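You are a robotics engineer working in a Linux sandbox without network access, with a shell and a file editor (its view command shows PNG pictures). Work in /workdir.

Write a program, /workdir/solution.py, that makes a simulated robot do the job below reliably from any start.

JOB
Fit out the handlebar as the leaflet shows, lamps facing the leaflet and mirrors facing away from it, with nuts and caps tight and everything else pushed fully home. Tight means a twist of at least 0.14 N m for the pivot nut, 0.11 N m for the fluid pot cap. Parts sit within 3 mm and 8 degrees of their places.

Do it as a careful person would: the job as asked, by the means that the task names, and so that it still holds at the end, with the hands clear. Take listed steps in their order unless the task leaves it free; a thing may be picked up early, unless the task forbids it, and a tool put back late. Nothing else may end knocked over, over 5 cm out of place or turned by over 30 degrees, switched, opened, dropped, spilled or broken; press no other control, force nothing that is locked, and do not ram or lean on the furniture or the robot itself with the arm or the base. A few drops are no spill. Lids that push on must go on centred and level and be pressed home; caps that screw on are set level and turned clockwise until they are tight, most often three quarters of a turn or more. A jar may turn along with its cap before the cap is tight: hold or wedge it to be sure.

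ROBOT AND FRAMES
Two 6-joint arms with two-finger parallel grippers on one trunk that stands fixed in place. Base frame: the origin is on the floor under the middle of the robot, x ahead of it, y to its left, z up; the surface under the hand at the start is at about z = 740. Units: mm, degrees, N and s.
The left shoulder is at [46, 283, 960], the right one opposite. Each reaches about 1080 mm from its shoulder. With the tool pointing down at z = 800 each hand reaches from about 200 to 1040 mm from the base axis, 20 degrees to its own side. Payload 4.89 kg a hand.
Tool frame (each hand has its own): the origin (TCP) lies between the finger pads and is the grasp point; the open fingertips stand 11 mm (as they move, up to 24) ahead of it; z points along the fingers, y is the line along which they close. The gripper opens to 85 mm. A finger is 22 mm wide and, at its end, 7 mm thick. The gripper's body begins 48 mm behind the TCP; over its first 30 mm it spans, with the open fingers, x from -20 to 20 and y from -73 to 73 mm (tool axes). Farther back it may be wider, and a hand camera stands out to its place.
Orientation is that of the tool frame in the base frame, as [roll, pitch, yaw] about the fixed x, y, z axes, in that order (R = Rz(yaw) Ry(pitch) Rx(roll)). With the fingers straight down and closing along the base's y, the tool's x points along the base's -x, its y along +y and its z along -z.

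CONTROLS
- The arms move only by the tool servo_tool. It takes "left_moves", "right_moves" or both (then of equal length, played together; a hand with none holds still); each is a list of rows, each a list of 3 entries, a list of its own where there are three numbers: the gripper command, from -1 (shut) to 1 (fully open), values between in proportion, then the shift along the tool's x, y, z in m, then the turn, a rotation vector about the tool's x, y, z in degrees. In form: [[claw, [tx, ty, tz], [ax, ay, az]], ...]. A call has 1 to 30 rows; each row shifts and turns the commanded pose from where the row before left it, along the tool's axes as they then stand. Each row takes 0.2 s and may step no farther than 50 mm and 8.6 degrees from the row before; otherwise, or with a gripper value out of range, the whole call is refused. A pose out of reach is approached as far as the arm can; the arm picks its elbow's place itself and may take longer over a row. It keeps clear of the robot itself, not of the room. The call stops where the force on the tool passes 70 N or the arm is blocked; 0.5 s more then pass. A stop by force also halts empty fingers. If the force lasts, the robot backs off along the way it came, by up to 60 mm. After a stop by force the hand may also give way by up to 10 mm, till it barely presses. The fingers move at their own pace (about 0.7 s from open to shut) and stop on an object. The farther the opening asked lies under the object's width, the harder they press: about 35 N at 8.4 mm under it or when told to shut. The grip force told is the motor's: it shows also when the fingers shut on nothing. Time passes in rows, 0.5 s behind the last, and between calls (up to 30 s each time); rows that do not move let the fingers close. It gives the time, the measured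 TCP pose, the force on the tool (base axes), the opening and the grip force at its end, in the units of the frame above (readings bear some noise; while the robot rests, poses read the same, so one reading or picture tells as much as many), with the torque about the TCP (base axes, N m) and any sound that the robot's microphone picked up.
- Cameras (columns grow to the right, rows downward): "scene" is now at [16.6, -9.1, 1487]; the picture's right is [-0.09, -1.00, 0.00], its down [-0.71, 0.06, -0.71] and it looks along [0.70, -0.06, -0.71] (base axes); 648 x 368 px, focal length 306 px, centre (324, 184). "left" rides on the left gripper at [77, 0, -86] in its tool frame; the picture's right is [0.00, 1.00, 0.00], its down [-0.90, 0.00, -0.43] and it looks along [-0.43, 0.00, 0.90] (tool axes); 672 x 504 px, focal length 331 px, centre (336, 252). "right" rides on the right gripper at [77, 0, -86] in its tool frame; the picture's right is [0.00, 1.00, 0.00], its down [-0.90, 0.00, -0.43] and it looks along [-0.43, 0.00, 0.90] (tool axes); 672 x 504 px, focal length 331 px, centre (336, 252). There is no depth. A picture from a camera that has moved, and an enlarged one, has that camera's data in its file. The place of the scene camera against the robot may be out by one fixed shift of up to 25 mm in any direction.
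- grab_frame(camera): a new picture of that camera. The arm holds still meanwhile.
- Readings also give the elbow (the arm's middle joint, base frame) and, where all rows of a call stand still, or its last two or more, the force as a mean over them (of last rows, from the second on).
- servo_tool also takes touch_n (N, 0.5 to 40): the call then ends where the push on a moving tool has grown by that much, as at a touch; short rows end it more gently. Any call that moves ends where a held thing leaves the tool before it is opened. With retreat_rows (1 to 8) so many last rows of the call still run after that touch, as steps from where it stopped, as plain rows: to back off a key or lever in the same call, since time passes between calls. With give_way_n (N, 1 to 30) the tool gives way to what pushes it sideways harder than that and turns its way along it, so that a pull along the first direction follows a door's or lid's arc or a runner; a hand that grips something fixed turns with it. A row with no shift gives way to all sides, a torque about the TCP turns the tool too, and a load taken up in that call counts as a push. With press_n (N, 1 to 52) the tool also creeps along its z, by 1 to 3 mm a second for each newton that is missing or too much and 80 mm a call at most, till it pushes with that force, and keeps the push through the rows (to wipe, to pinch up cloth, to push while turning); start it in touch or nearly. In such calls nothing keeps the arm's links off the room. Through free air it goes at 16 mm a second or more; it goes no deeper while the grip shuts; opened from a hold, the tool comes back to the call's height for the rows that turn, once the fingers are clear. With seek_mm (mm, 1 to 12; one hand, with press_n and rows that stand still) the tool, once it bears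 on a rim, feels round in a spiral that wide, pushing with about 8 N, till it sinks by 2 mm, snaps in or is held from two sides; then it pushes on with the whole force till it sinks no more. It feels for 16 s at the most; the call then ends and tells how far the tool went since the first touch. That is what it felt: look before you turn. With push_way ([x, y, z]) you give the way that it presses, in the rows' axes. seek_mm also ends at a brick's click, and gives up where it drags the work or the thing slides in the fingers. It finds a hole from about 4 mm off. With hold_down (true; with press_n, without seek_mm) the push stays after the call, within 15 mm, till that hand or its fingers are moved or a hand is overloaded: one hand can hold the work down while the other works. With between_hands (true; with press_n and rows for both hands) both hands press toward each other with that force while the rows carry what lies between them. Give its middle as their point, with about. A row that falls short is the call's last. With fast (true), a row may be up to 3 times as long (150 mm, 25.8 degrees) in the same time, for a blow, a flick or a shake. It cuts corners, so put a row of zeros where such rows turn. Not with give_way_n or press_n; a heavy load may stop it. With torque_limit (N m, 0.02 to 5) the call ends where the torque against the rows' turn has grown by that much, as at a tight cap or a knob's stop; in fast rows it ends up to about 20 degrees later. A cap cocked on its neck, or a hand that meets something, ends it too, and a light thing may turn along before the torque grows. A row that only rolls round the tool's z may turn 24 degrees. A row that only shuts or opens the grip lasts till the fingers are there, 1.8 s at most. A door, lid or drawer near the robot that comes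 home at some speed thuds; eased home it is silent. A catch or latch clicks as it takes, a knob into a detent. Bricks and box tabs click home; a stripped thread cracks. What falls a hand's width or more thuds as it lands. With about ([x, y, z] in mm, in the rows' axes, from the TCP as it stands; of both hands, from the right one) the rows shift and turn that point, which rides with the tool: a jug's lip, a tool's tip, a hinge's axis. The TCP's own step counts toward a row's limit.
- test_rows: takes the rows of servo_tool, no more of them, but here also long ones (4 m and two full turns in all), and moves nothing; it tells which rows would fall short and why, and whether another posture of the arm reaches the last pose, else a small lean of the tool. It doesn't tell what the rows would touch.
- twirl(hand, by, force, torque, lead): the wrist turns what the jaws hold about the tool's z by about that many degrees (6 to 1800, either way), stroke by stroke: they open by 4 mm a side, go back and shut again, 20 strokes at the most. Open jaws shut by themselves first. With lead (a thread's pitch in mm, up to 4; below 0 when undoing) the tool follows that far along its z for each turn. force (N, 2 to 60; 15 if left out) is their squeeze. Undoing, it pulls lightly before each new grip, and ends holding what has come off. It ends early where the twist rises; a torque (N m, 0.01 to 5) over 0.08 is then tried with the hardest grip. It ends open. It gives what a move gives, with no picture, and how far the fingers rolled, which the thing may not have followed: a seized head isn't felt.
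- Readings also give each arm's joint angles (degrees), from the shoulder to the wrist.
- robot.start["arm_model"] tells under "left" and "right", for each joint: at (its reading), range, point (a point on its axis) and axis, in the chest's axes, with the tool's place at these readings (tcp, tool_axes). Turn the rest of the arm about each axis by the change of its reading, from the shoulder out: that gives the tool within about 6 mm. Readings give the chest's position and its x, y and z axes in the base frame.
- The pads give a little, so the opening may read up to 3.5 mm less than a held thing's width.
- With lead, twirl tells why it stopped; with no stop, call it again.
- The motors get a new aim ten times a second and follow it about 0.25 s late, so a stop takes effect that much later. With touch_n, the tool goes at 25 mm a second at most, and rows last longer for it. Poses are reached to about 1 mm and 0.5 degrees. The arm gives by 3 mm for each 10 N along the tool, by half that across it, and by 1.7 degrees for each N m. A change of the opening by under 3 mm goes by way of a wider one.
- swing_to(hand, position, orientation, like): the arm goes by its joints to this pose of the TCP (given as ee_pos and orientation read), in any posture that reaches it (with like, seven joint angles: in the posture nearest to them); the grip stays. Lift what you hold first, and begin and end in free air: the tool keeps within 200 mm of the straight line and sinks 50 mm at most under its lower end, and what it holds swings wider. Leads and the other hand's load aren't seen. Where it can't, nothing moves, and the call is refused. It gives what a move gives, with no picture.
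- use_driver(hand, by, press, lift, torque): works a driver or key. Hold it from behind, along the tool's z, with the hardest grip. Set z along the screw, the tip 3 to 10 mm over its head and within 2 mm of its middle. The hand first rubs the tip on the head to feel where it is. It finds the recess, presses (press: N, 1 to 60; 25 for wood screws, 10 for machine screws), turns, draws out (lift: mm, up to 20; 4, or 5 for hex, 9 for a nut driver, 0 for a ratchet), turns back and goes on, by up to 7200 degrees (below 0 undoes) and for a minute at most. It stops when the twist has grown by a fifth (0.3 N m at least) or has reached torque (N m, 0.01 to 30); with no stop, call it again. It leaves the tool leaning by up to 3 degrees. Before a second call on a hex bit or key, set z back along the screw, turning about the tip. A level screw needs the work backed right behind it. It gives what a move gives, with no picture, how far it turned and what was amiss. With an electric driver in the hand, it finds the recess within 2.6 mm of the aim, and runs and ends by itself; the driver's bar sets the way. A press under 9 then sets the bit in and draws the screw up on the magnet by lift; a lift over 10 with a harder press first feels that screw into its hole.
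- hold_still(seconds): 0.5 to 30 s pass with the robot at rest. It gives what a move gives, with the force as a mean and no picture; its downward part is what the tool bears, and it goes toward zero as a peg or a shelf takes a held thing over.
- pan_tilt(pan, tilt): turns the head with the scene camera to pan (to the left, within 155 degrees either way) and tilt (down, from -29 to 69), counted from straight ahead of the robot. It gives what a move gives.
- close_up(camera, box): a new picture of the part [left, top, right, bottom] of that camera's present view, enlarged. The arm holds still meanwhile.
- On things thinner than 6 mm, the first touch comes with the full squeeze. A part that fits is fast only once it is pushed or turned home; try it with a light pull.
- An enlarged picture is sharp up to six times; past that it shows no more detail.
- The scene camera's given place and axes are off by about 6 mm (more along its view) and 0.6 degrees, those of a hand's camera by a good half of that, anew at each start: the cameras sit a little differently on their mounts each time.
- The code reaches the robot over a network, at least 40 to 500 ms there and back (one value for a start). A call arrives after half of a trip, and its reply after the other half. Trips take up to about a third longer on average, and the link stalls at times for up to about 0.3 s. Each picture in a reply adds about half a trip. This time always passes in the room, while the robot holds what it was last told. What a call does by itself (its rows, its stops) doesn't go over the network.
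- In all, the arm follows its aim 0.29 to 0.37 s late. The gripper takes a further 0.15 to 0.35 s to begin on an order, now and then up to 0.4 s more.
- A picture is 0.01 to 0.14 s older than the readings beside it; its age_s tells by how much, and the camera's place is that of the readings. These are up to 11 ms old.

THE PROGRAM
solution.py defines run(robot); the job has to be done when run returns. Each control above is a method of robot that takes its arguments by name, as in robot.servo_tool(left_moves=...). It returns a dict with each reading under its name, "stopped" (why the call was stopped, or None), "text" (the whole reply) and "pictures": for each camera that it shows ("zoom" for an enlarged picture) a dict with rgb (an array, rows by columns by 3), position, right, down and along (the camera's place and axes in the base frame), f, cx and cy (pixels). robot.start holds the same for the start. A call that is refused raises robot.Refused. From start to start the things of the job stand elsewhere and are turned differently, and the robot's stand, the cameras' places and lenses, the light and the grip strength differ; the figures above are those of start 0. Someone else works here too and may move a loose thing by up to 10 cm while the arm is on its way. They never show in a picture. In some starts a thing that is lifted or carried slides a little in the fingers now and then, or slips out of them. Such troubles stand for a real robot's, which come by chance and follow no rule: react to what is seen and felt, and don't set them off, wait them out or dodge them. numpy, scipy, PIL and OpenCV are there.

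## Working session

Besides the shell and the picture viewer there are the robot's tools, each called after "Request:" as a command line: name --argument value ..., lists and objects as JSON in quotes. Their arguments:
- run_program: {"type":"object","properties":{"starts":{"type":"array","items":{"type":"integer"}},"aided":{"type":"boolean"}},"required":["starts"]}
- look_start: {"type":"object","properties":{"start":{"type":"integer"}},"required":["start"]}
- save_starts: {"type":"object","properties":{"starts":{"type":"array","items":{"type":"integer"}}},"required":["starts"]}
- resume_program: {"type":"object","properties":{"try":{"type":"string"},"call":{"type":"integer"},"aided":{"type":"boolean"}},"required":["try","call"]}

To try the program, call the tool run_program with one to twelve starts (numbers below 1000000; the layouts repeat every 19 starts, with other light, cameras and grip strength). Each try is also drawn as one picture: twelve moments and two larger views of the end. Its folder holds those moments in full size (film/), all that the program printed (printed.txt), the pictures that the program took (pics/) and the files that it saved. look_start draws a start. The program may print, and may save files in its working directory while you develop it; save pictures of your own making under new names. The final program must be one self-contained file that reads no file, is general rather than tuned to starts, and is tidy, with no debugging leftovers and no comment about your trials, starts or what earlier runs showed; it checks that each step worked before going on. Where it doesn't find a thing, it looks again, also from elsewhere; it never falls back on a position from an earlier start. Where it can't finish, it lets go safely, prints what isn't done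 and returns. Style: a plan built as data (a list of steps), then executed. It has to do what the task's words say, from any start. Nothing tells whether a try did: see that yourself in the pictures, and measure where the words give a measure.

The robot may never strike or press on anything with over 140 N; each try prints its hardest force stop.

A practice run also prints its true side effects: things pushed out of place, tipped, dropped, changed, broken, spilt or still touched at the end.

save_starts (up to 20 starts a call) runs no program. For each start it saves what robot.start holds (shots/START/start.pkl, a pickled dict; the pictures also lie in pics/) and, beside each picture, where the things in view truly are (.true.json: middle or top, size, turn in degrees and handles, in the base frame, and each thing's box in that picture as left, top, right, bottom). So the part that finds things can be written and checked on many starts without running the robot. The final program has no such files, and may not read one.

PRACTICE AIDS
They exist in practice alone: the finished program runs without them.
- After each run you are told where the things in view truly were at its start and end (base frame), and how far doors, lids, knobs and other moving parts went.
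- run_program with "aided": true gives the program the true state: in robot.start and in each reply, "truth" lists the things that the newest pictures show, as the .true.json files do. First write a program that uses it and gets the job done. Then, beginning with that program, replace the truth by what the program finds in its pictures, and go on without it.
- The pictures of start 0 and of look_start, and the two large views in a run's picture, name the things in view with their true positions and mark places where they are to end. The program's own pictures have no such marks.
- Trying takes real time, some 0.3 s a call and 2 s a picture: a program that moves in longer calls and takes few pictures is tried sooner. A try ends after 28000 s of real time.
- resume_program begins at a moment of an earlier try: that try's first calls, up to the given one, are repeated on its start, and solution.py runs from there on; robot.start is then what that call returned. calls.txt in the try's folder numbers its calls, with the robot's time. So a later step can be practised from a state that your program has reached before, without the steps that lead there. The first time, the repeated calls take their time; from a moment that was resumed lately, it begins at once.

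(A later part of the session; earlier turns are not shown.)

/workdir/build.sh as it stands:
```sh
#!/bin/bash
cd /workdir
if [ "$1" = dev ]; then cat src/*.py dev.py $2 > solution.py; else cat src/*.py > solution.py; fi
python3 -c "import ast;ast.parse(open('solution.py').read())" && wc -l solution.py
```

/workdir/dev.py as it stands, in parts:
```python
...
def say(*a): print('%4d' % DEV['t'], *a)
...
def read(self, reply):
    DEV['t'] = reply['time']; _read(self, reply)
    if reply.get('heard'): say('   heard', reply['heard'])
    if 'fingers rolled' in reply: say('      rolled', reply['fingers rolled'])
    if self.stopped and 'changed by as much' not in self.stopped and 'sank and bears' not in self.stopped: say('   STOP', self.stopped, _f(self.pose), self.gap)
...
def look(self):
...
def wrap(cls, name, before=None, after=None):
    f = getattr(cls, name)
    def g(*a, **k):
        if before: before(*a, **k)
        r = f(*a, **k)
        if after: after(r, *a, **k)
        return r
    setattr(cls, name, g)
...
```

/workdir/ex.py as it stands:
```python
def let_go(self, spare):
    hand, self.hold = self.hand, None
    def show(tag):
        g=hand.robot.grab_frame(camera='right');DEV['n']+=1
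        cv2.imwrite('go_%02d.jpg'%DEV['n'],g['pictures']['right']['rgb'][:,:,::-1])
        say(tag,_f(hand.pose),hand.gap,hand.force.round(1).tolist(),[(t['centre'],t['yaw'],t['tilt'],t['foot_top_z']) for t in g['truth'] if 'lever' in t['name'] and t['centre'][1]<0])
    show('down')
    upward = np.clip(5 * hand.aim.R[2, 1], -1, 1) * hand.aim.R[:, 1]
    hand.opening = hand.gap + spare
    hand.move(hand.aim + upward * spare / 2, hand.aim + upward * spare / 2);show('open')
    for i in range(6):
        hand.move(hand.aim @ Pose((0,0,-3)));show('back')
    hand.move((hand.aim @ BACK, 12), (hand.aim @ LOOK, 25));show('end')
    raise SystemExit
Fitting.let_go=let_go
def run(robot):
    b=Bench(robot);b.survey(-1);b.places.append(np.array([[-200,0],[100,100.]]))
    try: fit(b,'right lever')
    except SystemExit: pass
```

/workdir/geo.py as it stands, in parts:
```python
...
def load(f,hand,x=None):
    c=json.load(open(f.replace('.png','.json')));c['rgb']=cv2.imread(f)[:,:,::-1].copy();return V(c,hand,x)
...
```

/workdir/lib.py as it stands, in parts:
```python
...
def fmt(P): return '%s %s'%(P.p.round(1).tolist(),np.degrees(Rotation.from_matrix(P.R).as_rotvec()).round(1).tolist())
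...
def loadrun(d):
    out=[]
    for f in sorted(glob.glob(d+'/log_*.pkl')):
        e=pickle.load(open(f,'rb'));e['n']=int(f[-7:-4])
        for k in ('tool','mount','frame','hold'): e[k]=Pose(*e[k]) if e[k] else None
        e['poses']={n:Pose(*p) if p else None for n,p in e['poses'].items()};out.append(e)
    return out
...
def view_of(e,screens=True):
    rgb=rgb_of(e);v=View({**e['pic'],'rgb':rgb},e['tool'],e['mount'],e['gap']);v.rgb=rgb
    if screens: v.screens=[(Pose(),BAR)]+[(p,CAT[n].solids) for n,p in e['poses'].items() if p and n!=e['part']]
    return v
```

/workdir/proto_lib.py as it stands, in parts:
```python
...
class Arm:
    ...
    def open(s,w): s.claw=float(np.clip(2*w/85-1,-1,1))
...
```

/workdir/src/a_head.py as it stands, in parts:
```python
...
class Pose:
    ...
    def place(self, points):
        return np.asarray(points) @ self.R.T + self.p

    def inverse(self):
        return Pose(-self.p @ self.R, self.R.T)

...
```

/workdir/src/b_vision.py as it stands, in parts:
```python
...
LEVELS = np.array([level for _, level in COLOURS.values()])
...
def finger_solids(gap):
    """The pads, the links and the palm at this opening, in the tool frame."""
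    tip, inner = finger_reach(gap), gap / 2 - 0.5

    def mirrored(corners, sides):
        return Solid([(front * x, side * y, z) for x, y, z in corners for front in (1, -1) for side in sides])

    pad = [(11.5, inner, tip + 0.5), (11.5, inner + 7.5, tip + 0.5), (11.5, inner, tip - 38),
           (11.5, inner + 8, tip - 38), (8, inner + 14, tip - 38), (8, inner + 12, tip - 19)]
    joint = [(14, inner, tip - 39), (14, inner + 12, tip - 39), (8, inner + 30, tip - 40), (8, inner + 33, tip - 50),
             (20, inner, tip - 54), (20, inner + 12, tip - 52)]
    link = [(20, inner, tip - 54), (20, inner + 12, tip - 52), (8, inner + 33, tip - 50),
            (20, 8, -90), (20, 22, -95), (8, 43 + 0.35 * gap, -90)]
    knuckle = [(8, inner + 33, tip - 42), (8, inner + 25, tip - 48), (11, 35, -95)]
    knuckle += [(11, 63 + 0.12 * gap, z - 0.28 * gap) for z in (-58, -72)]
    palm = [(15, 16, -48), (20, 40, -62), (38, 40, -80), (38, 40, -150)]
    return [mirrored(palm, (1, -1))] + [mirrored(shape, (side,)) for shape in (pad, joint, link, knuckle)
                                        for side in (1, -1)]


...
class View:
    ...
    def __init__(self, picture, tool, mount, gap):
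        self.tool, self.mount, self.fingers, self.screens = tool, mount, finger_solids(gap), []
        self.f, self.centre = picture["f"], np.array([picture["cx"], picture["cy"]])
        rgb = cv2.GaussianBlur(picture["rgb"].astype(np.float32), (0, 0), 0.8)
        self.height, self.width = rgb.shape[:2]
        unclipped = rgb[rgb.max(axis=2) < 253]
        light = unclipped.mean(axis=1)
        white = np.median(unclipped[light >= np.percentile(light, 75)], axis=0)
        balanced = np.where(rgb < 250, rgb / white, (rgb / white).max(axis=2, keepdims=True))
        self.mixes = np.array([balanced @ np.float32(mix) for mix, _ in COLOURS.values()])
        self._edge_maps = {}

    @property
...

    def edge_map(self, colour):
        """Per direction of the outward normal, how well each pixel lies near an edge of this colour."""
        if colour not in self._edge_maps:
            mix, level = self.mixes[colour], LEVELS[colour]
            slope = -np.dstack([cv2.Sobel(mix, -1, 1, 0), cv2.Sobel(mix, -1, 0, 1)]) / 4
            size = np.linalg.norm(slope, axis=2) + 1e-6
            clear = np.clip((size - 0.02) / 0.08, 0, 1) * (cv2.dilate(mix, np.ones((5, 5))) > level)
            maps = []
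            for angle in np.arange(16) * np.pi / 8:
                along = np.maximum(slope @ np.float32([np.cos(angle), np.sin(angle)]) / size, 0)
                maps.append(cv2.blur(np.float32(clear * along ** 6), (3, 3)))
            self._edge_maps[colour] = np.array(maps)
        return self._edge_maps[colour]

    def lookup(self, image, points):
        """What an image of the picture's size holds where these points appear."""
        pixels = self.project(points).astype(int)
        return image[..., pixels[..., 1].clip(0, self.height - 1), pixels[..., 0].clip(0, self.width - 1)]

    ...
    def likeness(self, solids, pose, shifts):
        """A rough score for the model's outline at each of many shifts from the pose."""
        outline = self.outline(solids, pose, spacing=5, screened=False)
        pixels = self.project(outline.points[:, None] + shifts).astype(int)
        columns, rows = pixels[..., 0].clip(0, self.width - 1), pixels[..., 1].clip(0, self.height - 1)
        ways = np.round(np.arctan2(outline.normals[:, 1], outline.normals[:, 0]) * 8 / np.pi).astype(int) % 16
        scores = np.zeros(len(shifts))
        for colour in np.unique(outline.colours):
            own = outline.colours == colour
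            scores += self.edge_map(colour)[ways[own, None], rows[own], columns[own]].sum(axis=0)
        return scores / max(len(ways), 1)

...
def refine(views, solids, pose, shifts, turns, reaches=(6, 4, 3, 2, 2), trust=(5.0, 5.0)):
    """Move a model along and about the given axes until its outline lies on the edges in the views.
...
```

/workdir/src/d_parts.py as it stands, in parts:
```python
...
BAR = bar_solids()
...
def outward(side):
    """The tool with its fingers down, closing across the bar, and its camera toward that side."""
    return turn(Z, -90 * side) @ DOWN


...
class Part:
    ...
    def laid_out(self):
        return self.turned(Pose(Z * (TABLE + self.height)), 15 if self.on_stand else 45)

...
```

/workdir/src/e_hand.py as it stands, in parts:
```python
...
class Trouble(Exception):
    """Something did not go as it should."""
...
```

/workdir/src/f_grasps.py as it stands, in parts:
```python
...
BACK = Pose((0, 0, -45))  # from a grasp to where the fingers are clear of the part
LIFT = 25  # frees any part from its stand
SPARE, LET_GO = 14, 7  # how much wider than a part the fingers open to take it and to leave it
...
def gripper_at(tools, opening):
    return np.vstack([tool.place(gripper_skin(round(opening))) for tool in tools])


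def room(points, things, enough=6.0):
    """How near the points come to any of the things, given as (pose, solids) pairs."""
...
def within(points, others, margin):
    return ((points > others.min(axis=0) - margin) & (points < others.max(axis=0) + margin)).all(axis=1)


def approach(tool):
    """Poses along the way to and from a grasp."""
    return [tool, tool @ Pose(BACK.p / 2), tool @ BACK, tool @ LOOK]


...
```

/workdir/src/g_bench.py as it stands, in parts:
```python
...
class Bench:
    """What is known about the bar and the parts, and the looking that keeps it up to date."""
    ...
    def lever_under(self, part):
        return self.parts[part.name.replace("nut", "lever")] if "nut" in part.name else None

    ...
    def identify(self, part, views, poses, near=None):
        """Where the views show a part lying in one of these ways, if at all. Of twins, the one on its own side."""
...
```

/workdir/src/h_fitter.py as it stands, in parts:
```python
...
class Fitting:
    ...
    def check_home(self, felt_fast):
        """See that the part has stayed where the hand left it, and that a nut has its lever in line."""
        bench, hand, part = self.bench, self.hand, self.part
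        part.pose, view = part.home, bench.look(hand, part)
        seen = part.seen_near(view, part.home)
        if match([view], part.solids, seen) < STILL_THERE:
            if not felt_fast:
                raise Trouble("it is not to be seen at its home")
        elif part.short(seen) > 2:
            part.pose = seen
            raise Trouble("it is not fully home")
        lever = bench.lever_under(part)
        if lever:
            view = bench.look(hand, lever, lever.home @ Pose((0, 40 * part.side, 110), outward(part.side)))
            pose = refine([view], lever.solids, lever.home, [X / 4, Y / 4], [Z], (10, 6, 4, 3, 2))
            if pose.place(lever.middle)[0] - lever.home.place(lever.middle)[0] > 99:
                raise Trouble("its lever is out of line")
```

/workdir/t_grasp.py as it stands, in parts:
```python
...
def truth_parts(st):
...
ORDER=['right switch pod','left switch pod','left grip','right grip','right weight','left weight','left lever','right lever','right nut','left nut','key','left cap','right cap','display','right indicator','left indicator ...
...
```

View /workdir/start0/pics/000_scene.png

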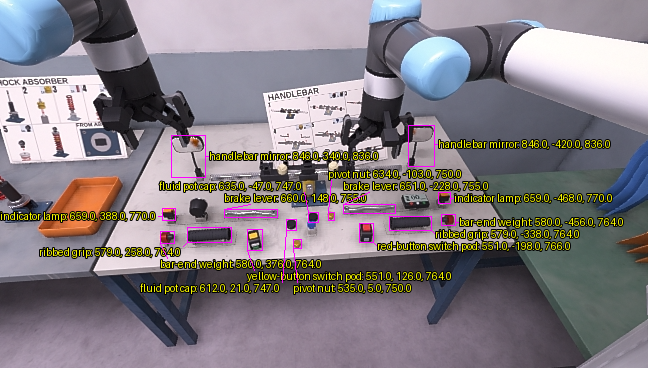

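```bash
cd /workdir; cat t_grasp.py; echo ------; cat t_det.py; echo -----; cat t_lev.py; echo ----; cat mkresume.py; ls runs/016_start20 runs/016_start29 | head -40; ls shots/10
```

```text
from lib import *
import time,json,glob,sys
def truth_parts(st):
    parts=catalogue();T=[]
    for f in glob.glob(f'shots/{st}/pics/*.true.json'):
        for t in json.load(open(f))['things']:
            if not any(t['name']==u['name'] and t['centre']==u['centre'] for u in T): T.append(t)
    B=np.array([740,-40,840.])
    fixed={'key':(580,-40),'display':(658,-378),'headlamp':(658,298),'left indicator':(658,388),'right indicator':(658,-468),'left mirror':(844.6,340),'right mirror':(844.6,-420),
      'left grip':(579,258),'right grip':(579,-338),'left weight':(580,370.5),'right weight':(580,-450.6),'left lever':(656,76),'right lever':(651.7,-155.5)}
    for n,(x,y) in fixed.items(): parts[n].pose=Pose(np.array([x,y,740+parts[n].height])-B)
    for key,nm in (('nut','pivot nut'),('cap','fluid pot cap')):
        c=sorted([t['centre'] for t in T if t['name']==nm],key=lambda c:c[1])
        for w,cc in zip(('right','left'),c): parts[f'{w} {key}'].pose=Pose(np.array([cc[0],cc[1],740])-B)
    for w,nm,off in (('left','yellow-button switch pod',180),('right','red-button switch pod',0)):
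        for t in T:
            if t['name']==nm: parts[w+' switch pod'].pose=Pose(np.array([t['centre'][0]+2,t['centre'][1],762])-B,turn(Z,t['yaw']+off))
    return parts
ORDER=['right switch pod','left switch pod','left grip','right grip','right weight','left weight','left lever','right lever','right nut','left nut','key','left cap','right cap','display','right indicator','left indicator','headlamp','left mirror','right mirror']
if __name__=='__main__':
  for st in map(int,sys.argv[1:]):
    parts=truth_parts(st);print('start',st)
    for n in ORDER:
        p=parts[n]
        if p.pose is None: print(n,'unknown');continue
        th=[(Pose(),BAR)]+[(q.pose,q.solids) for q in parts.values() if q is not p and q.pose is not None]
        t=time.time();g=choose_grasp(p,th,[]);tool=p.pose@g.tool
        g0=min(p.grasps,key=lambda g:g.cost);t0=p.home@g0.tool
        r=room(gripper_at(approach(tool),g.width+SPARE),th,15)
        if st==0 or g.cost>0 or r<6 or abs(twist(tool.R)-90*p.side)>35 and 'mirror' not in n:
            print('%-17s cost %3.0f tilt %2.0f twist %4.0f room %.1f fit %s home room %.1f own %.1f rests %d  %.1fs'%(n,g.cost,tilt(tool.R),twist(tool.R),r,can_fit(p,g,th),room(gripper_at(approach(t0),g0.width+LET_GO),th,15),room(gripper_at(approach(t0),g0.width+LET_GO),[(p.home,p.solids)],15),len(p.rests),time.time()-t))
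        p.pose=p.home
------
from lib import *
from t_grasp import truth_parts,ORDER
import time,sys
parts=truth_parts(0)
for n in ORDER:
    p=parts[n]
    if (len(sys.argv)<2 or any(a in n for a in sys.argv[1:])):
        th=[(Pose(),BAR),(Pose(),LEAFLET)]+[(q.pose,q.solids) for q in parts.values() if q is not p and q.pose is not None]
        t=time.time();c=detours(p,th)
        print('%-17s %.1fs'%(n,time.time()-t),'leanings',[(a,l) for a,l,_ in p.landings if l])
        for r,k in zip(p.rests,c): print('      down',(-r.R[2]).round(2).tolist(),'depth %.1f'%p.depth(-r.R[2]),k)
    p.pose=p.home
-----
from lib import *
L=loadrun('runs/020_start10');part=CAT['right lever']
vs=[view_of(e) for e in L[8:11]]
print([fmt(r) for r in part.rests])
ims=[]
mid=np.array([-110,-197,0])
for r in part.rests[2:]:
  for h in (0,180):
    R=min((turn(Z,a)@r.R for a in range(360)),key=lambda R:-R[1,1]*(1 if h==0 else -1))
    P=Pose(r.p,R);P=P+(mid-P.place((part.points.max(0)+part.points.min(0))/2))*(1,1,0)
    P1=refine(vs,part.solids,P,[X,Y],[Z],(8,5,3,2));P2=refine(vs,part.solids,P1,[X,Y,Z],[X,Y,Z],(4,3,2,2))
    print(fmt(P1),'%.2f'%match(vs,part.solids,P1),[round(v.witness(part.solids,P1)[1],2) for v in vs],fmt(P2),'%.2f'%match(vs,part.solids,P2))
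    ims+=[overlay(v,part.solids,P1,410,pad=4) for v in vs]
tile(ims,'pics/t.png',3)
----
"""usage: mkresume.py rundir 'part name' [last part] -> ex.py ; prints the call to resume at"""
from lib import *
import sys,re
d,name=sys.argv[1:3];last=sys.argv[3] if len(sys.argv)>3 else None
L=loadrun(d);first=[e for e in L if e['part']][0];i=[k for k,e in enumerate(L) if e['part']==name][0]
pp=lambda P:(P.p.round(3).tolist(),P.R.round(6).tolist()) if P else None
hands={}
for h in ('left','right'):
    e=[e for e in L if e['hand']==h and e['n']<=max(L[i]['n'],15)][-1];hands[h]=(pp(e['frame']),pp(e['mount']))
t=[int(l.split()[0]) for l in open(d+'/printed.txt') if re.match(r' *\d+ '+name.upper()+' real',l)][0]
calls=[(int(l.split()[0]),float(l.split()[1]),l.split()[3]) for l in open(d+'/calls.txt') if l[0].isdigit()]
c=[c for c in calls if c[1]<t+1][-1];print('resume at',c)
open('ex.py','w').write(f'''
def restore(robot):
    b=Bench(robot);mk=lambda p:Pose(p[0],Rotation.from_matrix(p[1]).as_matrix()) if p else None
    for h in b.hands.values():
        h.frame,h.mount=map(mk,{hands!r}[h.name]);h.read(robot.start);h.aim=h.pose;h.opening=h.gap
    for n,p in { {n:pp(p) for n,p in first['poses'].items()} !r}.items():
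        b.parts[n].pose=mk(p)
        if p: b.note_place(b.parts[n])
    for n,p in { {n:pp(p) for n,p in L[i]['poses'].items()} !r}.items():
        q=b.parts[n];q.pose=mk(p);q.lost=not p;q.fitted=bool(p) and q.pose.apart(q.home)[0]<.1
    return b
def run(robot):
    b=restore(robot);names=[s for _,s in PLAN]
    for action,subject in PLAN[names.index({name!r}):names.index({last!r})+1 if {last!r} else None]: action(b,subject)
''')
runs/016_start20:
calls.txt
film
film.png
log_001.pkl
log_002.pkl
log_003.pkl
log_004.pkl
log_005.pkl
log_006.pkl
log_007.pkl
log_008.pkl
log_009.pkl
log_010.pkl
log_011.pkl
log_012.pkl
log_013.pkl
log_014.pkl
log_015.pkl
log_016.pkl
log_017.pkl
log_018.pkl
log_019.pkl
log_020.pkl
log_021.pkl
log_022.pkl
log_023.pkl
log_024.pkl
log_025.pkl
log_026.pkl
log_027.pkl
log_028.pkl
log_029.pkl
log_030.pkl
log_031.pkl
log_032.pkl
log_033.pkl
log_034.pkl
log_035.pkl
log_036.pkl
pics
start.pkl
```

```bash
cd /workdir; cat > t_close.py <<'E'
from lib import *
from t_grasp import truth_parts,ORDER
parts=truth_parts(0)
for n in ORDER:
    p=parts[n]
    if p.pose is None: continue
    th={'bar':(Pose(),BAR)};th.update({q.name:(q.pose,q.solids) for q in parts.values() if q is not p and q.pose is not None})
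    g=min(p.grasps,key=lambda g:g.cost)
    for what,base,sp in (('pick',p.pose,SPARE),('home',p.home,LET_GO)):
        tool=base@g.tool
        path=approach(tool)+([tool+LIFT*Z,tool@BACK+LIFT*Z] if what=='pick' else [])
        for k,t in enumerate(path):
            pts=gripper_at([t],g.width+sp)
            for nm,x in th.items():
                r=room(pts,[x],8)
                if r<4.5:
                    rs=[room(pts[i:i+1],[x],8) for i in np.where(within(pts,x[0].place(np.vstack([s.points for s in x[1]])),8))[0]]
                    i=np.where(within(pts,x[0].place(np.vstack([s.points for s in x[1]])),8))[0][np.argmin(rs)]
                    print(n,what,k,nm,'%.1f'%r,'bar pt',pts[i].round(0),'tool pt',t.inverse().place(pts[i]).round(0))
    p.pose=p.home
E
timeout 500 python3 t_close.py
```

```text
right weight home 0 right grip 4.5 bar pt [ -19. -300.    0.] tool pt [-12.  19.  18.]
left weight home 0 left grip 4.5 bar pt [-19. 300.   0.] tool pt [-12. -19.  18.]
left lever pick 0 bar 1.1 bar pt [-17. 127.   3.] tool pt [ 11.  67. -68.]
left lever home 0 bar 2.5 bar pt [ 39. 122.  -4.] tool pt [ -6. -17.  24.]
right lever home 0 bar 2.5 bar pt [  40. -124.   -4.] tool pt [-4. 16. 24.]
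right cap pick 0 bar -8.5 bar pt [-52.   2. -25.] tool pt [ -9. -53. -48.]
right cap pick 0 key -2.6 bar pt [-51.  -6.  17.] tool pt [ -1. -54. -91.]
right cap pick 1 bar -8.8 bar pt [-50.   1. -23.] tool pt [ -8. -55. -28.]
right cap pick 1 key -3.0 bar pt [-51.   3.  11.] tool pt [-10. -54. -63.]
right cap pick 2 bar -2.4 bar pt [-57.  -3. -10.] tool pt [ -4. -48. -18.]
right cap pick 2 key -3.7 bar pt [-52.   2.  12.] tool pt [ -9. -53. -41.]
right cap pick 4 bar -9.6 bar pt [-51.   1. -24.] tool pt [ -8. -54. -25.]
right cap pick 4 key -3.0 bar pt [-51.   3.  14.] tool pt [-10. -54. -63.]
right cap pick 5 key -2.8 bar pt [-53.   1.  15.] tool pt [ -8. -52. -18.]
headlamp home 0 display 1.6 bar pt [26.  4. 44.] tool pt [  4. -34.   7.]
left mirror home 0 bar 3.0 bar pt [ -5. 140.  31.] tool pt [12. 12. 24.]
right mirror home 0 bar 3.0 bar pt [  -5. -116.   31.] tool pt [12. 12. 24.]
```

```bash
cd /workdir; python3 - <<'E'
import re
s=open('src/b_vision.py').read()
s=s.replace("(11, 63 + 0.12 * gap, z - 0.28 * gap)","(11, 62 + 0.12 * gap, z - 0.28 * gap)")
open('src/b_vision.py','w').write(s)
s=open('src/h_fitter.py').read()
old=s[s.index("        lever = bench.lever_under(part)\n        if lever:\n            view"):]
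new='''        lever = bench.lever_under(part)
        if lever and abs(self.out_of_line(lever)) > 99:
            raise Trouble("its lever is out of line")

    def out_of_line(self, lever):
        """How far a fitted lever's middle has swung from its place."""
        tool = lever.home @ Pose((0, 40 * lever.side, 110), outward(lever.side))
        pose = refine([self.bench.look(self.hand, lever, tool)], lever.solids, lever.home, [X / 4, Y / 4], [Z],
                      (10, 6, 4, 3, 2))
        return pose.place(lever.middle)[0] - lever.home.place(lever.middle)[0]
'''
s=s.replace(old,new)
open('src/h_fitter.py','w').write(s)
s=open('dev.py').read()
s+="wrap(Fitting, 'out_of_line', after=lambda r, F, l: say('   lever out of line by %.1f' % r))\n"
open('dev.py','w').write(s)
E
./build.sh dev
```

```text
1464 solution.py
```

Request:
run_program --starts '[39,40,50,42]' --aided true

```text
start 39: the simulator could not run this start; take another

start 40: the simulator could not run this start; take another

start 50: the simulator could not run this start; take another

start 42: the simulator could not run this start; take another
```

```bash
cd /workdir; ls runs | tail -8; ls runs/021* 2>/dev/null; df -h . | tail -1; free -m; timeout 100 python3 -c "
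import time;t=time.time();exec(open('solution.py').read());print('loads',time.time()-t)"
```

```text
017_start31
018_start29
019_start29
020_start10
021_start39
021_start40
021_start42
021_start50
runs/021_start39:
log_001.pkl
log_002.pkl
log_003.pkl
log_004.pkl
log_005.pkl
log_006.pkl
log_007.pkl
log_008.pkl
pics
printed.txt
solution.py

runs/021_start40:
log_001.pkl
log_002.pkl
log_003.pkl
log_004.pkl
log_005.pkl
log_006.pkl
log_007.pkl
log_008.pkl
pics
printed.txt
solution.py

runs/021_start42:
log_001.pkl
log_002.pkl
log_003.pkl
log_004.pkl
log_005.pkl
log_006.pkl
log_007.pkl
log_008.pkl
pics
printed.txt
solution.py

runs/021_start50:
log_001.pkl
log_002.pkl
log_003.pkl
log_004.pkl
log_005.pkl
log_006.pkl
log_007.pkl
log_008.pkl
pics
printed.txt
solution.py
/dev/vda        252G  2.1G   80G   3% /
               total        used        free      shared  buff/cache   available
Mem:            3984         308        3730          13         139        3676
Swap:              0           0           0
loads 0.4732682704925537
```

```bash
cd /workdir; for s in 39 40 42 50; do echo == $s; cat runs/021_start$s/printed.txt | tail -20; ls -la --time-style=full-iso runs/021_start$s runs/021_start$s/pics | tail -32 | awk '{print $5,$7,$9}' | tr '\n' ';'; echo; done; uptime
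```

```text
== 39
  15    missed by [-3.0, -0.3, -2.0] [-0.0, 0.0, 0.0]
  19    missed by [3.5, -0.8, 2.3] [-0.0, 1.0, -0.0]
  40    missed by [-2.7, 2.6, 2.0] [1.0, -0.0, 0.0]
141734 16:46:59.285873037 log_007.pkl;146053 16:47:02.944005269 log_008.pkl;4096 16:47:02.920187421 pics;159 16:47:01.234998567 printed.txt;72096 16:46:19.022236817 solution.py;  ;  ;  ;4096 16:47:02.920187421 .;4096 16:47:02.942998630 ..;189 00:00:00.000000000 000_left.json;449012 00:00:00.000000000 000_left.png;192 00:00:00.000000000 000_right.json;400029 00:00:00.000000000 000_right.png;192 00:00:00.000000000 000_scene.json;339886 00:00:00.000000000 000_scene.png;191 00:00:00.000000000 004_left.json;463898 00:00:00.000000000 004_left.png;193 00:00:00.000000000 007_left.json;467702 00:00:00.000000000 007_left.png;197 00:00:00.000000000 009_left.json;500602 00:00:00.000000000 009_left.png;192 00:00:00.000000000 012_left.json;448981 00:00:00.000000000 012_left.png;197 00:00:00.000000000 014_left.json;492713 00:00:00.000000000 014_left.png;194 00:00:00.000000000 017_left.json;444761 00:00:00.000000000 017_left.png;193 00:00:00.000000000 019_left.json;429359 00:00:00.000000000 019_left.png;191 00:00:00.000000000 022_left.json;435280 00:00:00.000000000 022_left.png;
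== 40
137554 16:46:56.918998410 log_007.pkl;146280 16:47:00.097800049 log_008.pkl;4096 16:47:00.081689890 pics;0 16:46:19.413954004 printed.txt;72096 16:46:18.720762915 solution.py;  ;  ;  ;4096 16:47:00.081689890 .;4096 16:47:00.094998526 ..;193 00:00:00.000000000 000_left.json;431215 00:00:00.000000000 000_left.png;192 00:00:00.000000000 000_right.json;408517 00:00:00.000000000 000_right.png;193 00:00:00.000000000 000_scene.json;334130 00:00:00.000000000 000_scene.png;193 00:00:00.000000000 004_left.json;453728 00:00:00.000000000 004_left.png;192 00:00:00.000000000 007_left.json;446167 00:00:00.000000000 007_left.png;196 00:00:00.000000000 009_left.json;493617 00:00:00.000000000 009_left.png;189 00:00:00.000000000 012_left.json;432637 00:00:00.000000000 012_left.png;197 00:00:00.000000000 014_left.json;466964 00:00:00.000000000 014_left.png;191 00:00:00.000000000 017_left.json;432260 00:00:00.000000000 017_left.png;193 00:00:00.000000000 019_left.json;423019 00:00:00.000000000 019_left.png;194 00:00:00.000000000 022_left.json;433500 00:00:00.000000000 022_left.png;
== 42
105147 16:46:58.898780300 log_007.pkl;116480 16:47:02.530397854 log_008.pkl;4096 16:47:02.504129096 pics;0 16:46:19.930997058 printed.txt;72096 16:46:19.263573353 solution.py;  ;  ;  ;4096 16:47:02.504129096 .;4096 16:47:02.526998615 ..;195 00:00:00.000000000 000_left.json;399238 00:00:00.000000000 000_left.png;196 00:00:00.000000000 000_right.json;428640 00:00:00.000000000 000_right.png;194 00:00:00.000000000 000_scene.json;351691 00:00:00.000000000 000_scene.png;190 00:00:00.000000000 004_left.json;408502 00:00:00.000000000 004_left.png;190 00:00:00.000000000 007_left.json;403892 00:00:00.000000000 007_left.png;197 00:00:00.000000000 009_left.json;434930 00:00:00.000000000 009_left.png;193 00:00:00.000000000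 012_left.json;404439 00:00:00.000000000 012_left.png;196 00:00:00.000000000 014_left.json;422229 00:00:00.000000000 014_left.png;191 00:00:00.000000000 017_left.json;382063 00:00:00.000000000 017_left.png;193 00:00:00.000000000 019_left.json;373295 00:00:00.000000000 019_left.png;194 00:00:00.000000000 022_left.json;397578 00:00:00.000000000 022_left.png;
== 50
139166 16:46:55.946310976 log_007.pkl;136937 16:46:59.390537411 log_008.pkl;4096 16:46:59.372177312 pics;0 16:46:18.262408043 printed.txt;72096 16:46:17.602373732 solution.py;  ;  ;  ;4096 16:46:59.372177312 .;4096 16:46:59.386998500 ..;193 00:00:00.000000000 000_left.json;426069 00:00:00.000000000 000_left.png;189 00:00:00.000000000 000_right.json;463688 00:00:00.000000000 000_right.png;196 00:00:00.000000000 000_scene.json;339343 00:00:00.000000000 000_scene.png;193 00:00:00.000000000 004_left.json;455011 00:00:00.000000000 004_left.png;193 00:00:00.000000000 007_left.json;452718 00:00:00.000000000 007_left.png;197 00:00:00.000000000 009_left.json;493792 00:00:00.000000000 009_left.png;193 00:00:00.000000000 012_left.json;432966 00:00:00.000000000 012_left.png;198 00:00:00.000000000 014_left.json;467191 00:00:00.000000000 014_left.png;191 00:00:00.000000000 017_left.json;429542 00:00:00.000000000 017_left.png;195 00:00:00.000000000 019_left.json;425156 00:00:00.000000000 019_left.png;190 00:00:00.000000000 022_left.json;424388 00:00:00.000000000 022_left.png;
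 17:27:36 up  4:23,  0 users,  load average: 6.64, 8.76, 8.29
```

```bash
cd /workdir; ps aux --sort=-%cpu | head -8; cat t_survey.py; diff <(cat old/src_016/g_bench.py) src/g_bench.py | head -80; head -c 1500 runs/020_start10/printed.txt; grep -h "survey" runs/016*/printed.txt; dmesg 2>/dev/null | tail -5
```

```text
USER       PID %CPU %MEM    VSZ   RSS TTY      STAT START   TIME COMMAND
root        51 10.5  0.0      0     0 ?        S    13:03  27:44 [kswapd0]
root       353  0.4  0.0      0     0 ?        I<   13:03   1:12 [kworker/1:1H-kblockd]
root         1  0.2  0.3  65768 13340 ?        S<Ll 13:03   0:41 /process_api --firecracker-init --addr 0.0.0.0:2024 --max-ws-buffer-size 32768 --block-local-connections --log-vsock-port 5002 --control-vsock-port 5001 --listen-vsock-port 2024 --tcp-readiness-only --auth-required
root      3295  0.2  0.0      0     0 ?        I    16:34   0:08 [kworker/0:1-cgroup_pidlist_destroy]
root      3303  0.1  0.0      0     0 ?        I    16:34   0:04 [kworker/1:2-mm_percpu_wq]
root      3532  0.0  0.0      0     0 ?        I    17:27   0:00 [kdamond.0]
from lib import *
import time,sys
class R: start=pickle.load(open('shots/0/start.pkl','rb'))
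for st in map(int,sys.argv[1:]):
    b=Bench(R);print('start',st)
    for hand,side in (('left',1),('right',-1)):
        L=[e for e in loadlog(f'runs/011_start{st}') if e['hand']==hand]
        vs=[mkview(e,HAND_CAMERA,WORKPLACE) for e in L];t=time.time()
        v=vs[4];poses=[Pose(R=turn(Z,h)) for h in range(-20,21,2)]
        G=[refine([v],BAR,g,[X,Y,Z],[Z],(10,6,4,3)) for g in sweep(v,BAR,poses,np.array([(-100,-120),(100,120)]))]
        print([float(round(match([v],BAR,g),2)) for g in G],round(time.time()-t),end=' ')
        mount,bar=calibrate(vs[2:6],BAR,max(G,key=lambda g:match([v],BAR,g)))
        for v in vs: v.mount=mount;v.tool=bar.inverse()@v.tool
        print(fmt(bar),round(match(vs[2:6],BAR,Pose()),2),round(time.time()-t))
        out=[]
        for p in b.parts.values():
            if p.side!=side: continue
            t=time.time();p.pose=ok=b.identify(p,vs,p.laid_out())
            if not ok: p.pose=ok=b.identify(p,vs[:2],p.tumbled())
            if ok and match(vs,p.solids,p.pose)>.8 and 'lever' not in p.name: continue
            out.append('%s %s %.2f %.0fs'%(p.name.split()[-1],(p.pose.p[:2]+[740,-40]).round().astype(int).tolist()+[round(turn_between(np.eye(3),p.pose.R)[2]),round(tilt(-p.pose.R))] if ok else None,match(vs,p.solids,p.pose) if ok else 0,time.time()-t))
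        print(' | '.join(out))
5a6
> STILL_THERE = 0.35  # and to believe that it is where the hand had it
17,18c18,19
<         return [(Pose(), BAR)] + [(part.pose, part.solids) for part in self.parts.values()
<                                   if part.pose and part is not but]
---
>         return [(Pose(), BAR), (Pose(), LEAFLET)] + [(part.pose, part.solids) for part in self.parts.values()
>                                                      if part.pose and part is not but]
26,29c27,28
<     def call(self, side):
<         """That side's hand, after the other one has made room for it."""
<         self.park(-side)
<         return self.hands[side]
---
>     def lever_under(self, part):
>         return self.parts[part.name.replace("nut", "lever")] if "nut" in part.name else None
54c53,54
<         hand = self.call(side)
---
>         hand = self.hands[side]
>         self.park(-side)
118a119
>                 part.pose = refine(views, part.solids, part.pose, [X, Y, Z], [X, Y, Z], (4, 3, 2, 2))
122a124,129
>     def free_place(self, part, grasp):
>         """Where to lay the held part down for a better grasp: somewhere among the places of the parts."""
>         places = np.vstack(self.places)
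>         area = np.array([places.min(axis=0), places.max(axis=0)])
>         return choose_drop(part, grasp, self.things(but=part), self.stands, area)
> 
126c133
<     def sight(self, hand, part):
---
>     def sight(self, hand, part, failed):
132,133c139
<                 part.pose = refine(views, part.solids, part.pose, [X, Y, Z], [X, Y, Z], (4, 3, 2, 2))
<             grasp = choose_grasp(part, self.things(but=part))
---
>             grasp = choose_grasp(part, self.things(but=part), failed)
135a142,143
>             if part.started(part.pose):
>                 return grasp
144d151
< 
  33    missed by [-2.1, -0.5, -3.8] [-0.0, -1.0, 0.0]
  36    missed by [2.1, -2.9, 1.7] [-0.0, 1.0, -0.0]
  36 survey [740.0, -39.9, 840.1] [0.0, 0.0, 0.0] mount [-1.2, 0.6, -0.9] [0.2, 0.0, -0.1] lost ['right lever'] real 51
  36 RIGHT LEVER real 51
  36    SEARCH right lever
  55    missed by [0.8, 0.0, 3.5] [-0.0, 0.0, 0.0]
  55    #9 search true [630.0, -237.0, 748.0] -90.0 90 minus est 
  78    #10 search true [630.0, -237.0, 748.0] -90.0 90 minus est 
  83    #11 search true [630.0, -237.0, 748.0] -90.0 90 minus est 
  83    found [-113.5, -269.1, -92.8] [119.0, 4.7, 128.3] match 0.90
  99    #12 sight true [630.0, -237.0, 748.0] -90.0 90 minus est [-4.2, -0.4, 3.3]
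  99    sighted [-116.1, -269.7, -88.6] [110.2, 6.3, 132.0] grasp cost 102.0 tilt 13 twist -87
right lever: it is not between the fingers
 111    SEARCH right lever
 116    #13 search true [630.0, -237.0, 748.0] -90.0 90 minus est 
 137    #14 search true [630.0, -237.0, 748.0] -90.0 90 minus est 
 141    #15 search true [630.0, -237.0, 748.0] -90.0 90 minus est 
 141    found [-104.5, -269.6, -89.7] [-124.4, -4.7, 125.1] match 0.89
 157    #16 sight true [630.0, -237.0, 748.0] -90.0 90 minus est [0.1, -0.1, -4.1]
 157    sighted [-104.0, -270.5, -90.6] [-126.3, -6.5, 122.3] grasp cost 220.0 tilt 6 twist -90
 165    #17 pick_up true [630.0, -237.0, 748.0] -90.0 90 minus est [0.1, 0.9, -4.6]
 168    picked gap 11.9
 168    SET DOWN [-73.8, -99.2, -92.8] [-2.2, 39.9, 0.0] tilt 50
 178    #18 measure_hold tru
```

```bash
cd /workdir; cat > t_mem.py <<'E'
from lib import *
import time,sys,resource
class R: start=pickle.load(open('shots/0/start.pkl','rb'))
rss=lambda:resource.getrusage(resource.RUSAGE_SELF).ru_maxrss//1024
L=loadrun(sys.argv[1]);b=Bench(R);print('base',rss())
vs=[view_of(e,False) for e in L[1:8]]
for v,e in zip(vs,L[1:8]): v.mount=L[7]['mount'];v.tool=L[7]['frame'].inverse()@e['frame']@e['tool']
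for p in b.parts.values():
    if p.side==1:
        t=time.time();p.pose=b.identify(p,vs,p.laid_out());print(p.name,fmt(p.pose) if p.pose else None,'%.1fs'%(time.time()-t),rss())
E
timeout 300 python3 t_mem.py runs/021_start39
python3 - <<'E'
s=open('/workdir/src/b_vision.py').read()
s=s.replace("maps.append(cv2.blur(np.float32(clear * along ** 6), (3, 3)))","maps.append(cv2.blur(np.uint8(255 * clear * along ** 6), (3, 3)))")
s=s.replace("rows[own], columns[own]].sum(axis=0)\n        return scores / max(len(ways), 1)","rows[own], columns[own]].sum(axis=0)\n        return scores / 255 / max(len(ways), 1)")
open('/workdir/src/b_vision.py','w').write(s)
E
timeout 300 python3 t_mem.py runs/021_start39
```

```text
base 105
key [-160.0, 0.2, -94.0] [0.0, 0.0, -0.1] 0.9s 341
headlamp [-81.3, 337.9, -94.0] [0.0, 0.0, 0.3] 1.3s 485
left switch pod [-160.4, 160.3, -78.0] [0.0, 0.0, 12.3] 2.1s 631
left grip [-160.8, 297.9, -76.0] [0.0, 0.0, -0.0] 1.5s 631
left weight [-159.6, 410.3, -76.0] [0.0, 0.0, 0.3] 1.3s 776
left lever [-83.8, 115.1, -91.0] [0.0, 0.0, -0.4] 4.8s 921
left nut [-110.9, 1.7, -100.0] [0.0, 0.0, 0.7] 0.4s 921
left cap [-100.6, 67.4, -100.0] [0.0, 0.0, 0.8] 0.6s 921
left indicator [-82.0, 428.1, -94.0] [0.0, 0.0, -0.1] 1.4s 1066
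left mirror [105.2, 380.1, -94.0] [0.0, 0.0, -0.4] 1.8s 1066
base 105
key [-160.0, 0.2, -94.0] [0.0, 0.0, -0.1] 0.7s 233
headlamp [-81.3, 337.9, -94.0] [0.0, 0.0, 0.3] 1.3s 270
left switch pod [-160.4, 160.3, -78.0] [0.0, 0.0, 12.3] 1.9s 306
left grip [-160.8, 297.9, -76.0] [0.0, 0.0, -0.0] 1.4s 306
left weight [-159.6, 410.3, -76.0] [0.0, 0.0, 0.3] 1.1s 342
left lever [-83.8, 115.1, -91.0] [0.0, 0.0, -0.4] 4.5s 379
left nut [-110.9, 1.7, -100.0] [0.0, 0.0, 0.7] 0.4s 379
left cap [-100.6, 67.4, -100.0] [0.0, 0.0, 0.8] 0.6s 379
left indicator [-82.0, 428.1, -94.0] [0.0, 0.0, -0.1] 1.3s 415
left mirror [105.2, 380.1, -94.0] [0.0, 0.0, -0.4] 1.8s 415
```

```bash
cd /workdir; python3 - <<'E'
s=open('/workdir/src/b_vision.py').read()
old=s[s.index("    def edge_map(self, colour):"):s.index("    def lookup(")]
new='''    @lru_cache(maxsize=3)
    def edge_map(self, colour):
        """Per direction of the outward normal, how well each pixel lies near an edge of this colour (0 to 255)."""
        mix, level = self.mixes[colour], LEVELS[colour]
        slope = -np.dstack([cv2.Sobel(mix, -1, 1, 0), cv2.Sobel(mix, -1, 0, 1)]) / 4
        size = np.linalg.norm(slope, axis=2) + 1e-6
        clear = np.clip((size - 0.02) / 0.08, 0, 1) * (cv2.dilate(mix, np.ones((5, 5))) > level)
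        maps = []
        for angle in np.arange(16) * np.pi / 8:
            along = np.maximum(slope @ np.float32([np.cos(angle), np.sin(angle)]) / size, 0)
            maps.append(cv2.blur(np.uint8(255 * clear * along ** 6), (3, 3)))
        return np.array(maps)

'''
s=s.replace(old,new).replace("        self._edge_maps = {}\n","")
open('/workdir/src/b_vision.py','w').write(s)
E
timeout 300 python3 t_mem.py runs/021_start39; rm -rf runs/021*; ./build.sh dev
```

```text
base 105
key [-160.0, 0.2, -94.0] [0.0, 0.0, -0.1] 0.7s 226
headlamp [-81.3, 337.9, -94.0] [0.0, 0.0, 0.3] 1.1s 228
left switch pod [-160.4, 160.3, -78.0] [0.0, 0.0, 12.3] 2.1s 233
left grip [-160.8, 297.9, -76.0] [0.0, 0.0, -0.0] 1.7s 233
left weight [-159.6, 410.3, -76.0] [0.0, 0.0, 0.3] 1.4s 233
left lever [-83.8, 115.1, -91.0] [0.0, 0.0, -0.4] 4.3s 233
left nut [-110.9, 1.7, -100.0] [0.0, 0.0, 0.7] 0.7s 233
left cap [-100.6, 67.4, -100.0] [0.0, 0.0, 0.8] 0.9s 233
left indicator [-82.0, 428.1, -94.0] [0.0, 0.0, -0.1] 1.6s 233
left mirror [105.2, 380.1, -94.0] [0.0, 0.0, -0.4] 2.3s 233
1462 solution.py
```

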